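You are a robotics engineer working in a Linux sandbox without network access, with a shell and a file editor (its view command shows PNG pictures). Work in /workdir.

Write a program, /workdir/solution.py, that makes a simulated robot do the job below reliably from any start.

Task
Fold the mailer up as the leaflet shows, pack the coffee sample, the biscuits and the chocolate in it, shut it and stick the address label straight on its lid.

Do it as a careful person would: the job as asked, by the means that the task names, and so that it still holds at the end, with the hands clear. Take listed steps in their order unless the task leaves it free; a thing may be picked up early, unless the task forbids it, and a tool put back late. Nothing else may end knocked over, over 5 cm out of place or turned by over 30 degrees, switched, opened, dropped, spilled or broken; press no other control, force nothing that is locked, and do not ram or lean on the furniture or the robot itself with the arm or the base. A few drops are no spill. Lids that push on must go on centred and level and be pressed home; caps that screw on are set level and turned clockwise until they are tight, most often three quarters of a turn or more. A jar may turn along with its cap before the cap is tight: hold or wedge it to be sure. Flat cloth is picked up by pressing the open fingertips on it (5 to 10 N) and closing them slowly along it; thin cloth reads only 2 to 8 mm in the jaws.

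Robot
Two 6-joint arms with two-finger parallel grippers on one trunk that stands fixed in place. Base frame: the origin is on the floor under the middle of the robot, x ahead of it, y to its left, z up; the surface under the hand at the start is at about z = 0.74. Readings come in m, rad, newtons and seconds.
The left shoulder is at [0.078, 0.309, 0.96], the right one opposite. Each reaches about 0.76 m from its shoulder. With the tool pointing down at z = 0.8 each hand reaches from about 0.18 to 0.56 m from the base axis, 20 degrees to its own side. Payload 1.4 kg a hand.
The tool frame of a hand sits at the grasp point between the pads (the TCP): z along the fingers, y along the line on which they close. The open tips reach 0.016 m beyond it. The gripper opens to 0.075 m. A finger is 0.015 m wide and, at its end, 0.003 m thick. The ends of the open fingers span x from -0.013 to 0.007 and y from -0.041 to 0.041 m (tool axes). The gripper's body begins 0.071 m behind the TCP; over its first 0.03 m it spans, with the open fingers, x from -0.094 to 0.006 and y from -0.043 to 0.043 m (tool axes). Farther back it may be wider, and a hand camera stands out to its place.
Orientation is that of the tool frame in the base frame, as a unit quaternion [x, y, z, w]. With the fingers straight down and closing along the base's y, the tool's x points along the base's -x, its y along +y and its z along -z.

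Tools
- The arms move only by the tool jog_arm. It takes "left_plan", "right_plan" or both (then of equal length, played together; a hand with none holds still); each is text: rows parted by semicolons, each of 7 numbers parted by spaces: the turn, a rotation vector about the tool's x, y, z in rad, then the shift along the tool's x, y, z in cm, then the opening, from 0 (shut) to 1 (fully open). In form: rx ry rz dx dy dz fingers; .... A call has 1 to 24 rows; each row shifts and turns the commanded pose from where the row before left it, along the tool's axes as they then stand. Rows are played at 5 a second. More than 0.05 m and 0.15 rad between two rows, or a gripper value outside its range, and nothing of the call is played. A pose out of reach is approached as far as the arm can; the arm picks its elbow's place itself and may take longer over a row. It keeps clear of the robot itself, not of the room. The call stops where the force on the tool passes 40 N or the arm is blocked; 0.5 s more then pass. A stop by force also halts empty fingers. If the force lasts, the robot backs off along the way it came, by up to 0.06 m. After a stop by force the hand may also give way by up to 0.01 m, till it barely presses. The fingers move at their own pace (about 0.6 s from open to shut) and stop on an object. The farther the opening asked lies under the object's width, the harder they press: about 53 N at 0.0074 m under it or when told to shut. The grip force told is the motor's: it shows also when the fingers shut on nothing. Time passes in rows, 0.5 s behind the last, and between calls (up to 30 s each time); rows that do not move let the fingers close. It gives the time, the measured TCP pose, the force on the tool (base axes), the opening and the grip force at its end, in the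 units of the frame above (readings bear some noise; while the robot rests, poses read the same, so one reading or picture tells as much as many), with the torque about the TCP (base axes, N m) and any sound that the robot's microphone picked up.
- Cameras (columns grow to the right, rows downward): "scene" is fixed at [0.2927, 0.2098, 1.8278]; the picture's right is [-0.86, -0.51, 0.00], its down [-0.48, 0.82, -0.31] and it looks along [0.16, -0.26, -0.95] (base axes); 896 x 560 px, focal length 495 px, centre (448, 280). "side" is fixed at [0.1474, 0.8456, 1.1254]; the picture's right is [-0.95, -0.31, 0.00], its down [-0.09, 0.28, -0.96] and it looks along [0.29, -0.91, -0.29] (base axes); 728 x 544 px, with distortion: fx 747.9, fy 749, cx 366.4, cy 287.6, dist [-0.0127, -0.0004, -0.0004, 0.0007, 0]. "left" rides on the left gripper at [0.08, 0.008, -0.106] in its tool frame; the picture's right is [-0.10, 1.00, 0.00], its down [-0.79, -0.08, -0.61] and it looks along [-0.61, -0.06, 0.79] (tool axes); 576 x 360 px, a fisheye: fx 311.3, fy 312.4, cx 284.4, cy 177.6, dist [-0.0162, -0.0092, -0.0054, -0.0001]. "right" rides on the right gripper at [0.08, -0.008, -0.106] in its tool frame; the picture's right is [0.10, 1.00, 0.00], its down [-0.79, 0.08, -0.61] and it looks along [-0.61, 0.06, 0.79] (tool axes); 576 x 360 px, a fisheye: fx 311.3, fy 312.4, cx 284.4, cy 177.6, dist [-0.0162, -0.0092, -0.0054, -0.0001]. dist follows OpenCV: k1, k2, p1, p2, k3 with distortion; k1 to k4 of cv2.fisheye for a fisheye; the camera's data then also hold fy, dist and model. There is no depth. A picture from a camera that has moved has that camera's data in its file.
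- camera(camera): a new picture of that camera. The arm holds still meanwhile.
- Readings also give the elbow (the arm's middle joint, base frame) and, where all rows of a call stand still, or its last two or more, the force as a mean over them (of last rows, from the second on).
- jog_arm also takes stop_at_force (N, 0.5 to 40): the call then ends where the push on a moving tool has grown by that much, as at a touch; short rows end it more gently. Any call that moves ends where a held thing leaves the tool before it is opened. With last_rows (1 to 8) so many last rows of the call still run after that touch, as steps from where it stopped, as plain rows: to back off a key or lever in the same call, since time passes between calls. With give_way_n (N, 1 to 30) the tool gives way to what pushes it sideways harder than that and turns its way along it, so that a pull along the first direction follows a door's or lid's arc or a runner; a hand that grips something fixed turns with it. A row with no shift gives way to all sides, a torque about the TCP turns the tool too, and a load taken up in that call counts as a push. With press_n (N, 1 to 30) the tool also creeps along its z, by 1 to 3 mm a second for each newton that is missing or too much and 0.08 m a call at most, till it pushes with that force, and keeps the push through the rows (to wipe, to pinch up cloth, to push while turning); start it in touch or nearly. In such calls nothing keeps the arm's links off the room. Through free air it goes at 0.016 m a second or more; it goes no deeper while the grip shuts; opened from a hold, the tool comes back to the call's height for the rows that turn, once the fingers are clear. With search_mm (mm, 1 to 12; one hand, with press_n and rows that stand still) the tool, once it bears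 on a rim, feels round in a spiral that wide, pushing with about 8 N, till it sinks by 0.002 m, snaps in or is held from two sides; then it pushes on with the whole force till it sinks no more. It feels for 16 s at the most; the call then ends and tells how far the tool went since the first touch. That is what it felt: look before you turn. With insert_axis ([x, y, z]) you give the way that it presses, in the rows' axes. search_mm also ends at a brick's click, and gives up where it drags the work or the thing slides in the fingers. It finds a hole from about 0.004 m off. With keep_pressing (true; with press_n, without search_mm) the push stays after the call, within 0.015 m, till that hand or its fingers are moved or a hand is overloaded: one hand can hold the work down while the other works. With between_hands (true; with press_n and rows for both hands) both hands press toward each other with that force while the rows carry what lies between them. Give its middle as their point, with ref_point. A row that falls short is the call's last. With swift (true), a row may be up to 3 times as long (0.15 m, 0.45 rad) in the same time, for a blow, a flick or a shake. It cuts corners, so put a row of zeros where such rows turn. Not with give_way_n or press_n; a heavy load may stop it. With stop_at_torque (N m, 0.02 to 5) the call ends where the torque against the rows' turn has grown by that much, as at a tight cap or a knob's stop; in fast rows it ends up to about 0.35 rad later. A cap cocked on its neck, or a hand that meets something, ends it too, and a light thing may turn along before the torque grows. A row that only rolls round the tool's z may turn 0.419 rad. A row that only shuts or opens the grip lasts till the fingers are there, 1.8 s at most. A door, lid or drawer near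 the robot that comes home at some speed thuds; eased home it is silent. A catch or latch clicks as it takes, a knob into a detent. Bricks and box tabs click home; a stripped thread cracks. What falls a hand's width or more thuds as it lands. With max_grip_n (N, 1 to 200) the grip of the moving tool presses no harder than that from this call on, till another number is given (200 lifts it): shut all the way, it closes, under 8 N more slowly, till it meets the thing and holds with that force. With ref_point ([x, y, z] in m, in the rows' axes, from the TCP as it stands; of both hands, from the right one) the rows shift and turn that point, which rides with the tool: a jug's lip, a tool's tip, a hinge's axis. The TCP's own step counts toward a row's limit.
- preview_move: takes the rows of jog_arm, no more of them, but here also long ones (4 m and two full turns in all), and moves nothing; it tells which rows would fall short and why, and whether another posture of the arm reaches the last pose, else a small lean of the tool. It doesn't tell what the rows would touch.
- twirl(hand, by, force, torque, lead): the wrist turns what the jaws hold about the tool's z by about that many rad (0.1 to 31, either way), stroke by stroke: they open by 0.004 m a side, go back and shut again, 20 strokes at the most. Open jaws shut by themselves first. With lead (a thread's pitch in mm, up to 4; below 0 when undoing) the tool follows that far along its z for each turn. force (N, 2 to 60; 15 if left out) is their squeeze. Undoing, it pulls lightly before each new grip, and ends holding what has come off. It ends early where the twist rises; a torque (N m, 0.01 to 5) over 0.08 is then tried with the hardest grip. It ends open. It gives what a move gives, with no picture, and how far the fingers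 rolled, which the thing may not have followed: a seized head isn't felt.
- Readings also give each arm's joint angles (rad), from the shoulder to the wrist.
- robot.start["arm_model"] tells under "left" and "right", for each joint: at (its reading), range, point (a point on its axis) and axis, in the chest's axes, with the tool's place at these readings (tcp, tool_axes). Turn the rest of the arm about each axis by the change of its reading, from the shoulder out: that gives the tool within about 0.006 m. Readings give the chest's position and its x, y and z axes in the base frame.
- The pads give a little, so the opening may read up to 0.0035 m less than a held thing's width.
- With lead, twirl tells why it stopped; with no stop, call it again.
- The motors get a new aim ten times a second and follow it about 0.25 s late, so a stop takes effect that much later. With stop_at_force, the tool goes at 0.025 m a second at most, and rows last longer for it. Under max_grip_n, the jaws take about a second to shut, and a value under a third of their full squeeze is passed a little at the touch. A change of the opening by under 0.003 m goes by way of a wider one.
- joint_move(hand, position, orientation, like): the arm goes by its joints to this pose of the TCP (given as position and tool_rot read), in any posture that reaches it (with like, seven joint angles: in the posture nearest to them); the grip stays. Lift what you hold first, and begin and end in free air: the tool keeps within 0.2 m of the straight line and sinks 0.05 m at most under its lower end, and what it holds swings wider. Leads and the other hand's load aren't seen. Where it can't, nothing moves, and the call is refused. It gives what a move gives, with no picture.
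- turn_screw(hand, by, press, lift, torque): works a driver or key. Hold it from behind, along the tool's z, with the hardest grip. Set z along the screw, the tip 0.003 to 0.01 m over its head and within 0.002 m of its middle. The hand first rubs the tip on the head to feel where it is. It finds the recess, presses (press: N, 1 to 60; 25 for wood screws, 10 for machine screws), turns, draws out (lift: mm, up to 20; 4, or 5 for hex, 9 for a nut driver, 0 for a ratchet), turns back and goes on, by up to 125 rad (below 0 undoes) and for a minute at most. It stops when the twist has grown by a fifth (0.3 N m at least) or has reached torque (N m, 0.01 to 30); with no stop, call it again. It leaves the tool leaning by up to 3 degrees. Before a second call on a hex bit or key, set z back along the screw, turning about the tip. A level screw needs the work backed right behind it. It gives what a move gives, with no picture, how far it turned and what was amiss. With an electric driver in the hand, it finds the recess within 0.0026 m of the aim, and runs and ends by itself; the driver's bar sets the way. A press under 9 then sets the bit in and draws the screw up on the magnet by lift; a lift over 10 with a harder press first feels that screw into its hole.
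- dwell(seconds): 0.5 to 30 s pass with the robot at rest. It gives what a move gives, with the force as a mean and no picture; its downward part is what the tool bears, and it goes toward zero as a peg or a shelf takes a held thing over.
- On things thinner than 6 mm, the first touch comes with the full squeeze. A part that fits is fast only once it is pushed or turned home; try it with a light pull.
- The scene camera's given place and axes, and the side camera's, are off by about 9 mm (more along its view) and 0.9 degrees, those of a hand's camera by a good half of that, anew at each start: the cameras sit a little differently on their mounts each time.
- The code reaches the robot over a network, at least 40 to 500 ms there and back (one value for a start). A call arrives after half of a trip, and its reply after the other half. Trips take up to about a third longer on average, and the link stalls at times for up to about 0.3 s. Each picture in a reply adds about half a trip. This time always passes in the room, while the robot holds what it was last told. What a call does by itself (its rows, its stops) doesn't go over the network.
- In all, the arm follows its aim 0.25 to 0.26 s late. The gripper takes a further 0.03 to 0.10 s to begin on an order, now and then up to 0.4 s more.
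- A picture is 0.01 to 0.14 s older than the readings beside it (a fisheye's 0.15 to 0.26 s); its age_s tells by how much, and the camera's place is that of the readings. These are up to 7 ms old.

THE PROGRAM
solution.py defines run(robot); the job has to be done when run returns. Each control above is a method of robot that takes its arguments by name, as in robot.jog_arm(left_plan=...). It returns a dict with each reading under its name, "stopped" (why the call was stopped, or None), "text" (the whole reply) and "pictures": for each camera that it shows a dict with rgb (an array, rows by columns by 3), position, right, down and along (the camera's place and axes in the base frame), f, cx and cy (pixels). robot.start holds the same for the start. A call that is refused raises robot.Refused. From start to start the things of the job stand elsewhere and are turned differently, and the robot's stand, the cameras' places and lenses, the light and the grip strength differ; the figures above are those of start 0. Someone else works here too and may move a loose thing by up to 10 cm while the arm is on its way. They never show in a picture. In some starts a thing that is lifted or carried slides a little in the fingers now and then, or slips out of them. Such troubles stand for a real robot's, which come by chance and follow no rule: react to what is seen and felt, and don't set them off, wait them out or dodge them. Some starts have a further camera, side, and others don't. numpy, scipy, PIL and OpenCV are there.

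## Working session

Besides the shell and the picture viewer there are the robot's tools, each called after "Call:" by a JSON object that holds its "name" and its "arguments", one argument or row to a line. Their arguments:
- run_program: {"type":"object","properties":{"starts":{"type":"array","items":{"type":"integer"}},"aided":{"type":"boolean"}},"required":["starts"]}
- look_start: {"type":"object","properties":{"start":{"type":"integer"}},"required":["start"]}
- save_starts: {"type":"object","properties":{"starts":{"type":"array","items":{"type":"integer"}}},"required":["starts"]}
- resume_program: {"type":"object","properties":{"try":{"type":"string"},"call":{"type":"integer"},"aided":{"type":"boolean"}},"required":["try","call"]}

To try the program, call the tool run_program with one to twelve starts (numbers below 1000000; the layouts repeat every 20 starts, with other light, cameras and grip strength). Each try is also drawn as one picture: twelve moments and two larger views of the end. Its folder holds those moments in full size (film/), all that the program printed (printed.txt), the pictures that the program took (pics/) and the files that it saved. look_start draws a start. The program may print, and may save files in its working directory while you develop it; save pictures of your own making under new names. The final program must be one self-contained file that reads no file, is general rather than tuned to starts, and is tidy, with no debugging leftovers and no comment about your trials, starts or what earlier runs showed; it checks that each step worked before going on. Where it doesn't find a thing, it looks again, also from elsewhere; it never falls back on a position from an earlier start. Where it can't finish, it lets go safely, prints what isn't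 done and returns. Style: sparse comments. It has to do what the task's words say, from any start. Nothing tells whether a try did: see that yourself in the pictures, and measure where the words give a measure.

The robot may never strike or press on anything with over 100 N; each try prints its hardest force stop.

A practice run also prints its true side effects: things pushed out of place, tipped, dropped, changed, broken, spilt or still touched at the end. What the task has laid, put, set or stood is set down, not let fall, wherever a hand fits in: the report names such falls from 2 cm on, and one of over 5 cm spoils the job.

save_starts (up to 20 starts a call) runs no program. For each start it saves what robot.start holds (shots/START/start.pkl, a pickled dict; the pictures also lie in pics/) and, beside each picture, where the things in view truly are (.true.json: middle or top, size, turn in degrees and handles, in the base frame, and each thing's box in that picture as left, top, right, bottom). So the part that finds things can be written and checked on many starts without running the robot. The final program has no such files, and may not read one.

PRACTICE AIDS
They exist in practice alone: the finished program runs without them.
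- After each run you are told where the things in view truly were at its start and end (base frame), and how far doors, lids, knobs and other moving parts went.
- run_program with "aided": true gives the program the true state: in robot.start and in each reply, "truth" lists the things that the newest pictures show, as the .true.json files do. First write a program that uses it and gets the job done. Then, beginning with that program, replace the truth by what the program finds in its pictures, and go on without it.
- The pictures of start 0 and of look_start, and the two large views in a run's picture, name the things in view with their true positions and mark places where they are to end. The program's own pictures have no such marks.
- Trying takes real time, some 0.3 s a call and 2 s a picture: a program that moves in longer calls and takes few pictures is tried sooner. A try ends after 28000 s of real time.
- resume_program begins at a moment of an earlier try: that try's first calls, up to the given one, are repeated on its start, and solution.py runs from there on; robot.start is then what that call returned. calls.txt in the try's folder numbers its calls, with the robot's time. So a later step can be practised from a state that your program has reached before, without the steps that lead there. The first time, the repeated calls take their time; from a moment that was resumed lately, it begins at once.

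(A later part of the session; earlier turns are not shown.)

```bash
cd /workdir; cat src/pack.py src/lid.py
```

```text
class Packing(Folding):
    def pack(self, place):
        self.bring(place)
        while len(self.stowed) < len(PACKS):
            for name in PACKS:
                if name not in self.stowed:
                    self.seek_pack(name)
            left = [name for name in PACKS if name not in self.stowed]
            near = sorted(left, key=lambda name: self.pack_range(name, "left"))
            name, hand, drawn = self.choose(Packing.stow, [(n, "left", False) for n in left] + [(near[0], "left", True)] + [(n, "right", False) for n in left])
            self.until(lambda: name in self.stowed, lambda: self.stow_again(name), f"the {name} is not packed", tries=5)

    def pack_range(self, name, hand):
        return np.linalg.norm((self.packs[name][:3, 3] - self.rig.arms[hand].chain.point[0])[:2])

    def seek_pack(self, name):
        if self.rig.robot:
            self.seek(lambda view: self.see_pack(view, name), f"the {name}", self.packs.pop(name, None))

    def seek(self, see, what, last):
        """Looks for a thing from above, and then with the hands' cameras from several places."""
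        if see(self.rig.look()):
            return
        self.clear()
        if see(self.rig.look()):
            return
        for arm in sorted(self.rig.arms.values(), key=lambda a: 0 if last is None else -a.side * last[1, 3]):
            for x, y, toward, lean in ((0.27, 0.4, 10, 0), (0.38, 0.3, 0, 25), (0.32, 0.1, -30, 10), (0.3, 0.5, 30, 10)):
                self.go(arm, Step(pose((x, arm.side * y, 0.99), tool(arm.side * toward, lean)), width=OPEN), settle=False)
                if see(self.rig.look(arm)) or see(self.rig.look()):
                    return
            self.park(arm)
        raise Failed(f"{what} is not to be seen")

    def stow_again(self, name):
        self.seek_pack(name)
        if self.lies_well(name):
            self.stowed.append(name)
        else:
            self.perform(Packing.stow, [(name, hand, drawn) for drawn in (False, True) for hand in HANDS])

    def lies_well(self, name):
        """Whether a pack lies in the mailer, clear of where the lid's flaps will come."""
        return (np.abs(apply(inv(self.frame) @ self.packs[name], corners(PACKS[name]))[:, :2]) < (0.051, 0.069)).all()

    def approach_pack(self, arm, name, choices, **options):
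        def look():
            before = self.packs[name]
            if self.rig.robot and not any(self.see_pack(self.rig.look(eye), name, centre=before[:2, 3], span=(0.13, 0.13)) for eye in (arm, None)):
                raise Failed(f"the {name} is not to be seen")
            return min(distance(before @ pose(0 * UP, rz(a)), self.packs[name]) for a in (0, 180))

        return self.approach(arm, choices, look, **options)

    def draw_pack(self, arm, name):
        """Draws a pack that lies too far off nearer, with both fingertips hooked behind it or else pressed on it."""
        size, way = PACKS[name], max(self.pack_range(name, arm.name) - 0.46, 0.02)

        def frame():
            T = self.packs[name]
            return T @ pose(size[2] / 2 * UP, rz(90 * np.sign(T[:3, 1] @ (T[:3, 3] - arm.chain.point[0]))))

        def touches(lean, depth):
            x, press = (size[1] / 2 + depth * np.tan(np.radians(lean)), 0) if depth else (0.012 - size[1] / 2, 5)
            path = [(x + 0.6 * depth, 0.03, 0), (x + 0.6 * depth, -depth, 0), (x, -depth, press), (x - way, -depth, press), (x - way + 0.008, 0.02, 0)]
            return [self.touch_at(frame(), (x, 0, z), tool(0, lean), tip=(0.0065, 0, 0.016), width=0.05, push=-force * UP, without=(name,))
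                    for x, z, force in path]

        ways = (25, 0.009), (35, 0.009), (45, 0.009), (53, 0.007), (55, 0.005), (45, 0), (53, 0)
        steps = self.approach_pack(arm, name, lambda: itertools.starmap(touches, ways))
        self.rig.move({arm: steps[0]}, speed=0.05, settle=True)
        self.rig.move({arm: steps[1:]}, speed=0.06)
        self.packs[name] = pose(-way * frame()[:3, 0]) @ self.packs[name]

    def stow(self, name, hand, drawn):
        """Takes a pack across its width and lays it on the others in the middle of the mailer."""
        rig, arm, size = self.rig, self.rig.arms[hand], PACKS[name]
        if drawn:
            self.draw_pack(arm, name)

        def touches(frame, web, lean, heights, width, give):
            low = 0.0035 + 0.007 * np.sin(np.radians(lean)) - size[2] / 2
            return [self.touch_at(frame, (low + z) * UP, tool(web, lean), width=width, give=give, without=(name, "floor")) for z in heights]

        def bed():
            return self.frame @ pose((self.bed_height(name) + size[2] / 2 - self.frame[2, 3]) * UP, rz(90))

        def taking(lean):
            return (touches(self.packs[name], web, lean, (0.035, 0), min(size[1] + 0.022, OPEN), (6, 0, 0)) for web in (0, 180))

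        def laying(lean):
            return (touches(bed(), web, lean, (TABLE + 0.11 - bed()[2, 3], 0.008, 0), size[1] + 0.012, (4, 0, 4)) for web in (180, 0))

        def room(job, lean):
            job.plan(arm, taking(lean), supple=1, limit=0.003), job.plan(arm, laying(lean), supple=1, limit=0.005)

        lean, = self.choose(room, ((0,), (15,), (30,)))
        down, = self.approach_pack(arm, name, lambda: taking(lean), supple=1, limit=0.006)
        rig.move({arm: down}, speed=0.06, settle=True)
        rig.grip(arm, size[1] - 0.005, size[1] + 0.002)
        taken, source = arm.goal, self.packs.pop(name)
        ends = [(x * (size[0] / 2 - 0.01), y * (size[1] / 2 - 0.01), 0) for x in (-1, 0, 1) for y in (-1, 1)]
        arm.load = np.c_[apply(inv(taken) @ source, ends), [0.012] * 6]
        try:
            rig.move({arm: pose(0.035 * UP) @ taken}, speed=0.08)
            above, *_ = self.plan(arm, laying(lean), supple=1)
            self.go(arm, above.pose)
            self.observe(hands=[hand])
            above, near, down = self.plan(arm, laying(lean), supple=1)
            if rig.robot and arm.width < size[1] - 0.008:
                raise Failed(f"the {name} slipped out")
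            self.go(arm, above.pose)
        except Failed:
            if rig.robot and arm.width > size[1] - 0.008:
                self.go(arm, pose(0.035 * UP) @ taken)
                rig.move({arm: taken}, speed=0.05, settle=True)
                self.packs[name] = source
            raise
        finally:
            arm.load = arm.load[:0]
        rig.move({arm: [Step(near.pose), Step(down.pose, -2 * UP, speed=0.015)]}, speed=0.07, settle=True)
        st(arm, self.frame, "laid")
        rig.set_width(arm, down.width)
        rig.move({arm: above}, speed=0.1)
        self.packs[name] = bed()
        if rig.robot is None:
            self.stowed.append(name)


class Closing(Packing):
    def is_shut(self):
        return self.angles["back"] + self.angles["lid"] > 172 and self.angles["tuck"] > 68

    def close(self):
        for side in HANDS:
            name = f"{side} wing"
            self.until(lambda: self.angles[name] > 88, lambda: self.fold_wing(side), f"the {name} is not folded in", [name, "lid", "tuck"], tries=4)
        self.clear()
        self.until(lambda: self.angles["tuck"] > 38, lambda: self.perform(Closing.bend_tuck, zip(HANDS)), "the tuck flap is not bent", ["lid", "tuck"])
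        self.until(self.is_shut, lambda: self.perform(Closing.shut_lid, zip(HANDS)), "the lid is not shut", ["lid", "tuck", "back"])
        self.perform(Closing.square_up, zip(HANDS))
        self.clear()
        self.observe("back", "front", "lid")

    def take_tuck(self, arm, bends=(None,)):
        """Pinches the tuck flap from above. Returns the steps that turn it about its crease and back, if that is asked."""
        def touches(aside, to):
            lid, now = self.angles["lid"], self.angles["tuck"]

            def at(angles, back=0, **options):
                return self.edge_touch(arm, "tuck", (270, arm.side * 10, 0), angles, aside, back, **options)

            path = [at({}, back, width=0.04) for back in (0.07, 0)]
            if to is None:
                return path
            for share in np.linspace(0, 1, 6):
                angles = {"lid": lid - 8 * share, "tuck": now + share * (to - now)}
                path.append(at(angles, push=-5 * fold({**self.angles, **angles})[NAMES.index("lid"), :3, 0], without=("tuck",)))
            return path + [at({"lid": lid, "tuck": 0.5 * to}, back, without=("tuck",)) for back in (0.07, 0)]

        steps = self.approach(arm, lambda: (touches(aside, to) for to in bends for aside in (35, 45, 55)))
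        self.pinch(arm, steps)
        return steps[1:]

    def fold_wing(self, side):
        """While the other hand steadies the lid, one finger swings the wing round toward the second, behind the lid."""
        arm, name, s = self.rig.arms[side], f"{side} wing", SIDES[side]
        other = self.rig.other(arm)
        if not other.holding:
            self.let_go(arm)
            self.take_tuck(other)
            self.rig.move({other: Step(other.goal, -5 * UP)})
            self.observe("lid")

        def touches(lean):
            now = self.angles[name]
            turn = rot((0, -1, 0), self.angles["back"] + self.angles["lid"] - 90) @ tool(-s * 90, lean)

            def along(a, radius, off, width, force=0.0):
                at, face = (self.on(name, (186, s * (81.5 + radius), z - off), {name: a}) for z in (0, 1))
                return self.touch(at, turn, pad(turn, width, vec(-1, 0, 0)), width, push=force * unit(face - at),
                                  angles={name: a}, without=(name,) * bool(force))

            path = [along(now, radius, 22, 0.05) for radius in (80, 45)]
            for a, radius, off, width in ((10, 45, 5, 0.05), (35, 45, 4, 0.05), (60, 44, 3, 0.05), (85, 40, 2, 0.05),
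                                          (110, 35, 2, 0.042), (135, 31, 2, 0.03), (155, 24, 2, 0.018), (172, 17, 2, 0.008)):
                if a > now:
                    path.append(along(a, radius, off, width, 2.0 if a < 150 else 0.1))
            return path

        self.rig.move({arm: self.approach(arm, lambda: map(touches, (60, 54, 66, 48)))}, speed=0.05, spin=30)
        self.rig.set_width(arm, 0.005 if self.angles[name] < 45 else 0)
        st(arm, self.frame, "wing")
        self.rig.move({arm: [Step(pose(-0.008 * self.frame[:3, 0]) @ arm.goal, width=0.04, speed=0.02)]})
        self.rig.move({arm: arm.goal @ pose((0, 0, -0.06))}, speed=0.08)
        self.angles[name] = 96.0

    def bend_tuck(self, hand):
        arm = self.rig.arms[hand]
        steps = self.take_tuck(arm, (95, 85, 75))
        self.rig.move({arm: steps[:-2]}, speed=0.06, spin=30)
        self.rig.wait(2)
        self.rig.move({arm: steps[-1]}, speed=0.06, spin=30)
        self.angles["tuck"] = 1.05 * self.planned[-1].angles["tuck"]
        self.let_go(arm)

    def shut_lid(self, hand):
        """One finger draws the lid down by its tuck flap and steers that in; the other then presses it home."""
        arm, back = self.rig.arms[hand], self.angles["back"]
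        other, upright = self.rig.other(arm), 90 - back

        def touches(aside):
            def on(name, u, off, lid, tuck, lean, width, force):
                angles = {"lid": upright + lid, "tuck": tuck}
                at, face = (self.on(name, (u, 0, z - off), angles) for z in (0, 1))
                turn = rot((0, -1, 0), lean) @ tool(-arm.side * 90, np.interp(lid, (0, 58), (aside, aside / 3)))
                tip = pad(turn, width, vec(-1 if name == "tuck" else 1, 0, 0)) + vec(0.005, 0, 0)
                return self.touch(at, turn, tip, width, push=force * unit(face - at), angles=angles, without=("tuck", "lid") * bool(force))

            start, now = self.angles["lid"] - upright, self.angles["tuck"]
            path = [on("tuck", 283, off, start, now, 0, 0.058, 0) for off in (30, 8)]
            for lid, tuck, off, lean, force in ((10, 54, 3, 0, 0.3), (25, 62, 2, 0, 0.6), (40, 77, 2, 2, 1), (46, 100, 2, 2, 2.2),
                                                (52, 114, 2, 4, 3), (60, 114, 2, 11, 3), (68, 110, 2, 19, 3)):
                path.append(on("tuck", 283, off, max(lid, start), max(tuck, now), lean, 0.058, force))
            for lid, lean, force in ((70, 12, 1.5), (77, 2, 2.5), (85, -6, 4), (92, -8, 8)):
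                path.append(on("lid", 186, 1.5, lid, 90, lean, OPEN, force))
            return path + [on("lid", 186, 85, 90, 90, 0, OPEN, 0)]

        steps = self.approach(arm, lambda: map(touches, (30, 40, 48)))
        self.angles.update(self.planned[4].angles)
        stages = (13, 25, back, 0), (-2, 12, back, 0), (-2, 4, back, 0)
        stop = self.plan(other, (self.wall_touches(other, "back", stages, aside, lean) for lean in (20, 12) for aside in (40, 48, 30)), steps[3:])
        self.rig.move({arm: steps[:4]}, speed=0.05, spin=30)
        self.go(other, stop[0], ahead=None)
        self.rig.move({other: stop[1:]}, speed=0.03)
        self.rig.move({arm: steps[4:6]}, speed=0.04)
        probe(self, "bent", "lid", "tuck", "left wing", "right wing")
        self.rig.move({arm: steps[6:8]}, speed=0.04)
        probe(self, "in", "lid", "tuck", "left wing", "right wing")
        self.rig.move({arm: steps[8:-1]}, speed=0.04)
        probe(self, "home", "lid", "tuck", "back", "front")
        self.rig.wait(2)
        self.rig.move({other: stop[0]})
        self.rig.move({arm: steps[-1]})
        self.angles.update(lid=upright + 92, tuck=80)
        self.clear()

    def square_up(self, hand):
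        """Squeezes the front and back walls upright against the lid."""
        front = self.rig.arms[hand]
        back, paths = self.rig.other(front), {}
        for arm, name in ((back, "back"), (front, "front")):
            now = self.angles[name]
            stages = (27, 25, now, 0), (2, 12, now, 0), (2, 4, now, 0), (2, 2, 91, 4), (2, 2, 93, 8)
            choices = (self.wall_touches(arm, name, stages, aside, lean) for lean in (20, 12, 30) for aside in (40, 30, 48, 20))
            paths[arm] = self.plan(arm, choices, paths.get(back, []))
        self.go(back, paths[back][0], ahead=paths[back][1:])
        self.go(front, paths[front][0], ahead=None)
        self.rig.move({arm: steps[1:3] for arm, steps in paths.items()}, speed=0.04)
        self.rig.move({arm: steps[3:] for arm, steps in paths.items()}, speed=0.01)
        self.rig.wait(2)
        self.rig.move({arm: steps[2::-1] for arm, steps in paths.items()}, speed=0.03)
        self.angles.update(front=91, back=89.5, lid=92.5, tuck=87)
```

```bash
cd /workdir; cat src/label.py src/track.py src/devh.py src/x2.py
```

```text
class Job(Closing):
    def lid_top(self):
        """The frame in the middle of the shut lid, on its face."""
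        return self.frame @ fold(self.angles)[NAMES.index("lid")] @ pose((0.187, 0, -HALF), rot((0, 1, 0), 180))

    def label_touch(self, frame, held, rise, angle, back=0.0, width=0.0, without=("lid", "feeder")):
        """The pinch on the label's near end, with the label bent up from its far edge by an angle."""
        turn, shift = held
        length = LABEL[0] - 0.016
        at = vec(LABEL[0] / 2 - back, 0, rise) + length * vec(-np.cos(np.radians(angle)), 0, np.sin(np.radians(angle)))
        return self.touch_at(frame, at + shift, turn, width=width, without=without)

    def stick_label(self):
        def fetch():
            if self.rig.robot:
                self.seek(self.see_label, "the label", self.label)
            hands = sorted(HANDS, key=lambda hand: -SIDES[hand] * self.label[1, 3])
            ways = ((hand, lean, skew, web) for hand in hands for skew in (0, -12, 12, -24, 24) for lean in (52, 60, 45) for web in (90, -90))
            self.peel_label(*self.choose(lambda job, *way: (job.peel_label(*way), job.lay_label()), ways))

        def transfer():
            if self.pinched is None:
                fetch()
            self.lay_label()

        self.until(lambda: self.labelled, transfer, "the label is not on the lid", tries=5)
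        self.perform(Job.smooth_label, zip(HANDS))
        self.observe()
        if self.rig.robot:
            self.check_label()

    def laying(self, held, slope):
        stages = (slope, 0.05), (slope, 0.012), (slope, 0.003), (15, 0), (8, 0)
        path = [self.label_touch(self.lid_top(), held, rise, angle) for angle, rise in stages]
        return [path + [replace(path[-1], at=path[-1].at - back * path[-1].turn[:, 2], width=0.008) for back in (0, 0.05)]]

    def peel_label(self, hand, lean, skew, web):
        rig, arm, held = self.rig, self.rig.arms[hand], (tool(skew + web, lean, skew), 0 * UP)

        def taking():
            path = [self.label_touch(self.label, held, 0, 0, back, 0.022, ("feeder",) * (back == 0)) for back in (0.04, 0)]
            return [path + [self.label_touch(self.label, held, rise, angle) for angle, rise in ((12, 0), (25, 0), (40, 0.002), (45, 0.03))]]

        def look():
            before = self.label
            if rig.robot and not any(self.see_label(rig.look(eye), centre=before[:2, 3], span=(0.13, 0.13)) for eye in (arm, None)):
                raise Failed("the label is not to be seen")
            return distance(before, self.label)

        self.plan(arm, self.laying(held, 90 - lean))
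        steps = self.approach(arm, taking, look, limit=0.01)
        rig.move({arm: steps[0]}, speed=0.05, settle=True)
        st(arm, self.label, "label")
        rig.set_width(arm, 0)
        self.pinched = arm, held, 90 - lean
        rig.move({arm: steps[1:]}, speed=0.03)

    def lay_label(self):
        """Lines the label up over the lid by sight and lays it on, far end first; the other hand pins it for the release."""
        rig, (arm, held, slope) = self.rig, self.pinched
        other = rig.other(arm)

        def pinning():
            for lean, toward in ((20, 60), (30, 75), (40, 75)):
                turn = tool(-other.side * toward, lean)
                yield [self.touch_at(self.lid_top(), (0.026, 0, z), turn, give=(10, 15, 25), without=("lid",) * (z < 0.01)) for z in (0.065, 0.005)]

        steps = self.plan(arm, self.laying(held, slope))
        arm.load = np.array([(*held[0].T @ rot((0, 1, 0), slope) @ vec(x, y, 0) + TIP, 0.008) for x in (0.03, 0.065) for y in (-0.025, 0.025)])
        try:
            self.go(arm, steps[0], ahead=steps)
        finally:
            arm.load = arm.load[:0]
        self.go(other, self.plan(other, pinning(), steps)[0], ahead=None)
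        self.observe()
        for _ in range(4):
            rig.move({arm: self.plan(arm, self.laying(held, slope))[1]}, speed=0.04, settle=True)
            self.observe(hands=[other.name])
            aim = self.lid_top() @ pose((LABEL[0] / 2, 0, 0.012), rot((0, 1, 0), slope)) @ pose((-LABEL[0] / 2, 0, 0))
            seen = self.see_held_label(aim) if rig.robot else aim
            if seen is None:
                if self.see_label(self.views[0]):
                    self.pinched = None
                    raise Failed("the label stayed on its feeder")
                break
            note("   label miss", (inv(aim) @ seen)[:3, 3] * 1e3, np.degrees(rotvec((inv(aim) @ seen)[:3, :3]))) if rig.robot else None
            better = inv(self.lid_top()) @ aim @ inv(seen) @ arm.goal
            nominal = apply(inv(self.lid_top()), self.label_touch(self.lid_top(), (held[0], 0 * UP), 0.012, slope).at)
            held = better[:3, :3], apply(better, TIP) - nominal
            if distance(seen, aim) < 0.003:
                break
        steps = self.plan(arm, self.laying(held, slope), limit=0.012)
        above, down = self.plan(other, pinning(), steps, limit=0.012)
        rig.move({arm: steps[1:5], other: above}, speed=0.02, settle=True)
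        self.labelled = True
        self.press(other, down, self.lid_top()[2, 3], 5)
        rig.move({arm: steps[5:]}, speed=0.025)
        self.let_go(other)

    def see_held_label(self, guess):
        """The label's frame while it hangs in the fingers over the lid; its tilts are taken as planned."""
        view = self.views[1]
        frame, share = fit_solid(view, view.evidence("pale"), guess, LABEL, (30, 20, 12, 6, 4), (0.008, 0.008, 0.003, 0.03, 0.06, 0.15))
        note("   held label", share)
        if share > 0.5:
            seen = inv(self.lid_top()) @ frame
            far, pitch = apply(seen, (LABEL[0] / 2, 0, 0)), (inv(self.lid_top()) @ guess)[:3, :3]
            return self.lid_top() @ pose((*far[:2], 0.012), rz(heading(seen[:3, 1]) - 90) @ pitch) @ pose((-LABEL[0] / 2, 0, 0))

    def check_label(self):
        view, top = self.views[0], self.lid_top()
        frame = find_solid(view, view.evidence("pale"), LABEL, top[2, 3], top[:2, 3], (0.04, 0.05), heading(top[:3, 0]) + np.arange(-30, 31, 5))
        note("   label on lid", None if frame is None else ((inv(top) @ frame)[:2, 3] * 1e3, heading((inv(top) @ frame)[:3, 0])))
        if frame is None or abs(heading((inv(top) @ frame)[:3, 0])) > 5:
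            print("The label could not be seen to lie straight on the lid.")

    def smooth_label(self, hand):
        """Strokes the label down all over while the other hand holds the mailer."""
        arm = self.rig.arms[hand]
        other, s = self.rig.other(arm), arm.side

        def strokes(lean):
            path = [(0.035, 0, 0.03, 0)]
            for k, u in enumerate(np.linspace(0.035, -0.035, 6)):
                v = 0.031 * (-1) ** k
                path += [(u, 0, 0.004, 0)] * (k == 0) + [(u, 0, 0, 4)] * (k == 0) + [(u, v, 0, 4), (u, -v, 0, 4)]
            path.append((*path[-1][:2], 0.03, 0))
            turn = rot((1, 0, 0), -s * 15) @ tool(0, lean)
            return [self.touch_at(self.lid_top(), at, turn, push=-force * UP, without=("lid",)) for *at, force in path]

        def holding(u, lean):
            turn = tool(s * 75, lean)
            return [self.touch_at(self.lid_top(), (u, -s * 0.068, z), turn, give=(10, 15, 25), without=("lid",) * (z < 0.01)) for z in (0.03, 0.005)]

        steps = self.plan(arm, map(strokes, (5, 12, 20)), [])
        above, down = self.plan(other, (holding(u, lean) for lean in (30, 40) for u in (0, 0.02, -0.02)), steps)
        self.go(arm, steps[0], ahead=steps)
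        self.go(other, above, ahead=None)
        self.press(other, down, self.lid_top()[2, 3], 12)
        self.rig.move({arm: steps[1:]}, speed=0.04)
        self.clear()

    def finish(self, place):
        if not self.is_shut():
            self.bring(place)
            self.close()
        self.stick_label()

    def attempt(self, task, options):
        """Performs a stage of the job; after a failure once more, from a fresh look at everything."""
        try:
            self.survey([self.rig.look()])
            self.perform(task, options())
        except Failed as e:
            note("STAGE FAILED", e)
            self.clear()
            self.observe(*PARTS)
            self.survey(self.views)
            self.perform(task, options())

    def fold_up(self):
        self.attempt(Job.fold_back_ear, lambda: ((hand, side) for hand, side in (HANDS[:1] * 2, HANDS[1:] * 2, HANDS[::-1], HANDS)))
        self.attempt(Job.fold_back, lambda: zip(self.places(0.345, -0.03, 0)))
        self.attempt(Job.fold_front, lambda: itertools.product(self.places(0.375, -0.035, 0), HANDS[::-1]))
        while len(self.locked) < 2:
            self.attempt(Job.fold_side, lambda: ((T, side) for T in self.places(0.365 + 0.025 * len(self.locked), -0.035, 0, 60) for side in HANDS if side not in self.locked))

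    def fill(self):
        self.attempt(Job.pack, lambda: zip(self.places(0.345, -0.035, 0)))

    def shut_and_label(self):
        self.attempt(Job.finish, lambda: zip(self.places(0.36, -0.04, 0, 1 if self.is_shut() else 30)))

    def left_to_do(self):
        todo = ["fold the mailer up"] * (len(self.locked) < 2) + [f"pack the {name}" for name in PACKS if name not in self.stowed]
        return todo + ["shut the lid"] * (not self.is_shut()) + ["stick the label on"] * (not self.labelled)


def run(robot):
    rig = Rig(robot)
    try:
        job = Job(rig, calibrate(rig))
    except Failed as e:
        print(f"Nothing is done: {e}.")
        return
    try:
        job.survey([rig.look(eye) for eye in (None, *rig.arms.values())])
        job.fold_up()
        job.fill()
        job.shut_and_label()
    except Failed as e:
        print(f"Stopped, since {e}. Not done: {', '.join(job.left_to_do()) or 'the last touches'}.")
        try:
            job.clear()
        except Failed:
            print("The hands could not be taken clear.")


def find_mailer(view, angles, near, span, turn):
    """The mailer's frame by a search for its outline, or None."""
    faces = [apply(T, np.c_[pts, 0 * pts[:, 0]]) for T, (_, _, _, pts) in zip(fold(angles), PANELS.values())]
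    yaws = heading(near[:3, 0]) + np.arange(-turn, turn + 1, 3)
    frame, score = view.match(view.evidence("card"), faces, TABLE + HALF, near[:2, 3], vec(*span), yaws, 0.005)
    return frame if score > 0.2 else None


def card_edges(view, T, placed, reach):
    """The rim points that a camera at T sees as edges, where the picture shows them, and how clearly."""
    M, P = placed[RIM_PANEL, :3, :3], rim_points(placed)
    along, out = np.einsum("nij,nj->ni", M, np.cross(UP, RIM_OUT)), np.einsum("nij,nj->ni", M, RIM_OUT)
    px, ahead, outside, above = view.project(P + 0.001 * np.array([0 * P, along, out, M[:, :, 2]]), T)
    n = (ahead - px)[:, ::-1] * (1, -1) / (np.linalg.norm(ahead - px, axis=1, keepdims=True) + 1e-9)
    n *= np.sign(dot(outside - px, n) + 1e-12)[:, None]
    local = RIM + HALF * np.sign(dot(above - px, n))[:, None] * UP
    px = view.project(rim_points(placed, RIM_PANEL, local), T)
    k = np.flatnonzero((px > 3).all(1) & (px < vec(*view.light.shape[::-1]) - 4).all(1) & (apply(inv(T), P)[:, 2] > 0.01))
    if len(k):
        k = k[np.isfinite(sample(view.light, px[k]))]
    if not len(k):
        return k, local[k], n[k], px[k], np.zeros(0), np.zeros(0)
    beyond = px[k] + vec(1.5, 4, min(reach, 12))[:, None, None] * n[k]
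    depth, first = (a.reshape(3, -1) for a in cast(placed, T[:3, 3], view.rays(beyond.reshape(-1, 2)) @ T[:3, :3].T))
    free = (first < 0).all(0)
    behind = depth - np.linalg.norm(P[k] - T[:3, 3], axis=1)
    inner = (first[0] == first[1]) & (first[0] >= 0) & (behind[:2] > 0.008).all(0) & (dot(M[k, :, 2], placed[first[0], :3, 2]) ** 2 < 0.8)
    target, strength = find_steps(view.brown, px[k], n[k], reach)
    shade, contrast = find_steps(view.light, px[k], n[k], reach, signed=False)
    target, strength = np.where(free[:, None], target, shade), np.where(free, strength / 0.08, contrast / 0.12)
    use = (free | inner) & np.isfinite(strength)
    k = k[use]
    return k, local[k], n[k], target[use], strength[use], dot(target[use] - px[k], n[k])


def fit_card(views, state, x, sigma, reaches):
    """Fits x, where state(x) gives the cameras' poses in the mailer's frame and the crease angles."""
    def match(x, reach):
        cams, angles = state(x)
        found = [card_edges(view, T, fold(angles), reach) for view, T in zip(views, cams)]

        def misses(x):
            cams, angles = state(x)
            placed, r = fold(angles), []
            for view, T, (k, local, n, target, strength, _) in zip(views, cams, found):
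                r.append(dot(view.project(rim_points(placed, RIM_PANEL[k], local), T) - target, n)[strength > 1])
            return np.concatenate(r)

        return misses, sum(len(f[0]) for f in found)

    return fit_edges(match, x, sigma, reaches)


def agreement(views, frame, angles):
    """Grows with each predicted edge point that the pictures show, and falls with each that they do not."""
    total, placed = 0, fold(angles)
    for view in views:
        reach = 5 if view.hand else 2
        _, _, _, _, strength, miss = card_edges(view, inv(frame) @ view.T, placed, reach)
        total += (np.clip(strength - 0.3, 0, 1) * (1 - 0.5 * (miss / reach) ** 2) - 0.55).sum()
    return total


def shapes(part, angles):
    """The states that a part of the mailer may be found in."""
    if part in SIDES:
        rolls = [(0, 0, 0), (15, 0, 0), (30, 10, 0), (42, 30, 2), (50, 44, 2), (60, 44, 2), (50, 44, 30), (51, 45, 62), (66, 45, 72)]
        return [dict(zip(side_parts(part), roll)) for roll in rolls + [ROLLED] * int(angles[f"{part} inner"] > 55)]
    return [{part: a} for a in range(-56 * ("front ear" in part), 49 if part == "floor" else 113, 8)]


def track(views, frame, angles, parts, habit):
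    """The mailer's frame and crease angles after the given parts may have moved; corrects the views' poses too."""
    def refine(frame, angles, names, reaches):
        hands = [view for view in views if view.hand]

        def state(x):
            T = frame @ pose((*x[:2], 0), rz(x[2]))
            cams = {view: view.T @ twist(x[3 + 6 * k:]) for k, view in enumerate(hands)}
            bent = {**angles, **dict(zip(names, x[3 + 6 * len(hands):]))}
            return [inv(T) @ cams.get(view, view.T) for view in views], bent, T

        sigma = [0.006, 0.006, 2] + ([0.0015] * 3 + [0.007] * 3) * len(hands) + [8] * len(names)
        x = np.r_[np.zeros(3 + 6 * len(hands)), [angles[name] for name in names]]
        x, _, agree, seen = fit_card(views, lambda x: state(x)[:2], x, sigma, reaches)
        return *state(x)[::-1], agree, seen

    found = find_mailer(views[0], angles, frame, (0.13, 0.13), 39)
    tries = [refine(start, angles, [], (12, 7, 4)) for start in (frame, found) if start is frame or start is not None and distance(start, frame) > 0.008]
    frame, _, cams, _, _ = max(tries, key=lambda t: t[3])
    told = [view.T for view in views]
    for view, T in zip(views, cams):
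        view.T = frame @ T
    for part in parts:
        angles = {**angles, **max([{}] + shapes(part, angles), key=lambda s: agreement(views, frame, {**angles, **s}) - habit * bool(s))}
    for view, T in zip(views, told):
        view.T = T
    frame, angles, cams, agree, seen = refine(frame, angles, [name for part in parts for name in shapes(part, angles)[0]], (8, 5, 3))
    for view, T in zip(views, cams):
        view.T = frame @ T
    return frame, angles, agree, seen


import pickle, glob, os, sys, time, traceback
np.set_printoptions(suppress=True, linewidth=220, precision=1)
_dbg = open("dbg.txt", "w"); _t0 = time.time()
VERBOSE = bool(os.environ.get("V")); FAKE = False; TRACE = os.environ.get("V") == "2"
def note(*a):
    print(f"[{Link.n}]", *[("%.2f" % x if isinstance(x, float) else x) for x in a], file=_dbg, flush=True)
def show(option):
    return " ".join("(%.3f %.3f %.0f)" % (*o[:2, 3], heading(o[:3, 0])) if isinstance(o, np.ndarray) else str(o) for o in option)
class Link:
    until = 500; n = 0; truth = {}; last = None; pics = 0; real = {}
    def __init__(s, robot): s.r = robot; s.start = robot.start; s.Refused = robot.Refused
    def __getattr__(s, name):
        if name.startswith("__"): raise AttributeError(name)
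        def call(**kw):
            t0 = time.time(); r = getattr(s.r, name)(**kw); Link.n += 1; Link.real[name] = Link.real.get(name, 0) + time.time() - t0
            if name == "preview_move":
                if "every row is in reach" not in r["text"]: note("PREVIEW", r["text"][:200].replace("\n", " | "))
                return r
            if name == "camera":
                Link.pics += 1; Link.truth.update({x["name"]: x for x in r.get("truth") or []}); return r
            Link.last = r; Link.truth = {}
            if r["time_s"] > Link.until: raise TimeoutError("stage too long")
            big = {h[0]: np.round(r[h + "_force"]) for h in HANDS if np.linalg.norm(r.get(h + "_force", 0)) > 30}
            if big: note("   force", big, sys._getframe(3).f_code.co_name)
            if r.get("stopped"): note("STOPPED", r["stopped"][:200])
            for l in r["text"].split("\n"):
                if l.split(":")[0] not in KNOWN and not l.startswith(("left", "right", "chest", "stopped")): note("TEXT", l[:160])
            return r
        return call
KNOWN = {"time_s", "", "stops so far"}
def st(arm, F, label=""):
    if sys._getframe(1).f_locals["self"].rig.robot and not FAKE:
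        note("  ", label, arm.name[0], "tip", (apply(inv(F), arm.tip) * 1e3).round(1), "miss", (inv(F)[:3, :3] @ (arm.tip - apply(arm.goal, TIP)) * 1e3).round(1), "w %.1f" % (arm.width * 1e3), "f", arm.force.round())
def probe(job, label, *keys, eyes=(None, "left", "right")):
    if job.rig.robot and not FAKE:
        Link.truth = {}
        for e in eyes: job.rig.call("camera", camera=e or "scene")
        A = {PART[n[7:]]: t["now"] for n, t in Link.truth.items() if "now" in t}; F = true_frame()
        note("   probe", label, "" if F is None else (inv(job.frame) @ job.off @ F)[:2, 3] * 1e3, *[f"{short(k)}={A[k]:.0f}" for k in keys if k in A])
def trace(t, tilt, lack, names):
    if TRACE: note("     key", t.at * 1e3, "tilt", tilt, {n: round(float(l) * 1e3, 1) for n, l in zip(names, lack) if l > 0.0005})
PART = {"front wall": "front", "back wall": "back", "lid": "lid", "tuck flap": "tuck"}
for _s in SIDES: PART.update({f"{_s} outer wall": f"{_s} outer", f"{_s} wall top": f"{_s} top", f"{_s} inner wall": f"{_s} inner", f"{_s} lid wing": f"{_s} wing", f"{_s} front ear": f"{_s} front ear", f"{_s} back ear": f"{_s} back ear"})
def short(k): return "".join(w[0].upper() if w in SIDES else w[0] if w in ("front", "back") and " " in k else w[:5] for w in k.split())
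def true_frame():
    m = Link.truth.get("mailer"); return m and on_table(*m["centre"][:2], m["yaw"] + 90)
def keep(job, name):
    if FAKE or job.rig.robot is None: return
    Link.until = min(Link.last["time_s"] + 430, 2400)
    twin = copy.deepcopy(job, {id(job.rig.robot): None, id(job.views): []}); twin.planned = None
    pickle.dump((Link.n, twin), open(f"ck_{name}.pkl", "wb"), protocol=4); note("CHECKPOINT", name, "t=%.0f real=%.0f pics=%d" % (Link.last["time_s"], time.time() - _t0, Link.pics), {k[:4]: int(v) for k, v in Link.real.items()}, "cpu", int(time.process_time()))
def resume(robot, run, name):
    Link.n, job = pickle.load(open(f"/workdir/runs/{run}/ck_{name}.pkl", "rb")); job.rig.robot = robot; Link.until = robot.start["time_s"] + 330
    for k, v in dict(locked=set(), pinched=None, labelled=False, retry=0).items(): job.__dict__.setdefault(k, v)
    for a in job.rig.arms.values() if not FAKE else ():
        old = a.read; a.take(robot.start)
        if gap(old, a.read)[0] > 0.004:
            note("REPLAY OFFSET", a.name, (a.read[:3, 3] - old[:3, 3]) * 1e3)
            a.sent, a.aim = a.read @ inv(old) @ a.sent, a.read @ inv(old) @ a.aim
    return job
USE_TRUTH, SAVE = False, True
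_track = Bench.track
def dev_track(self, guess, parts, habit):
    if FAKE: return self.frame @ pose(np.r_[np.random.normal(0, 0.0006, 2), 0], rz(np.random.normal(0, 0.3))), {k: np.float64(a + (k in parts) * np.random.normal(0, 1)) for k, a in guess.items()}, 100, 100
    A = {PART[n[7:]]: t["now"] for n, t in Link.truth.items() if "now" in t}
    F = true_frame(); F = None if F is None else self.off @ F
    if SAVE:
        V = [dict({k: x for k, x in v.__dict__.items() if k not in ("rgb", "red", "yellow", "light", "brown")}, png=cv2.imencode(".png", v.rgb)[1]) for v in self.views]
        pickle.dump((V, self.frame, guess, parts, F, A, Link.truth, self.off), open("obs_%04d.pkl" % Link.n, "wb"))
    t0 = time.time(); frame, angles, agree, seen = _track(self, guess, parts, habit)
    names = [n for p in parts for n in shapes(p, guess)[0]]
    err = "" if F is None else "err %s %.1f" % ((frame[:2, 3] - F[:2, 3]) * 1e3, wrap(heading(frame[:3, 0]) - heading(F[:3, 0])))
    off = [k for k in A if k not in names and abs(A[k] - angles[k]) > 5]
    note(" see", show([frame]), err, f"{agree}/{seen}", *[f"{short(k)}={angles[k]:.0f}" + (f"/{A[k]:.0f}" if k in A else "") for k in names + off if not habit or k in A and abs(A[k] - angles[k]) > 5], "WIDE" * bool(habit), *(["tilt", Link.truth["mailer"]["tilt"]] if F is not None and Link.truth["mailer"]["tilt"] else []))
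    if USE_TRUTH and F is not None:
        if distance(frame, F) > 0.004: frame = F
        return frame, {**angles, **A}, 100, 100
    return frame, angles, agree, seen
Bench.track = dev_track
_prepare = View.prepare
def dev_prepare(self, balls): self.balls = balls; _prepare(self, balls)
View.prepare = dev_prepare
def staged(cls, name):
    f = getattr(cls, name)
    def g(self, *a):
        r = f(self, *a)
        if self.rig.robot and sys._getframe(1).f_code.co_name in ("perform", "finish", "main", "fill"): keep(self, name + "".join("_" + x for x in a if isinstance(x, str)))
        return r
    g.__name__ = name; setattr(cls, name, g)
for _c, _n in ((Folding, "fold_back_ear"), (Folding, "fold_back"), (Folding, "fold_front"), (Folding, "fold_side"), (Packing, "pack"), (Closing, "bend_tuck"), (Closing, "close"), (Job, "stick_label")): staged(_c, _n)
def begin(robot):
    rig = Rig(robot); job = Job(rig, calibrate(rig)); rig.look()
    F = true_frame(); job.off = np.eye(4) if F is None else job.frame @ inv(F)
    keep(job, "cal"); return job
def run(robot):
    import types
    mod = types.ModuleType("sol"); sys.modules["sol"] = mod
    for k, v in list(globals().items()):
        if isinstance(v, type) and v.__module__ == __name__: v.__module__ = "sol"; setattr(mod, k, v)
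    try: main(Link(robot))
    except Exception: note("CRASH", repr(sys.exc_info()[1]), [f"{f.name}:{f.lineno}" for f in traceback.extract_tb(sys.exc_info()[2]) if f.name not in ("g", "perform")][2:]); print("CRASH")
    note("END real=%.0f pics=%d" % (time.time() - _t0, Link.pics))
def main(robot):
    job = begin(robot); job.survey([job.rig.look(eye) for eye in (None, *job.rig.arms.values())])
    job.fold_up(); job.fill(); job.shut_and_label()
```

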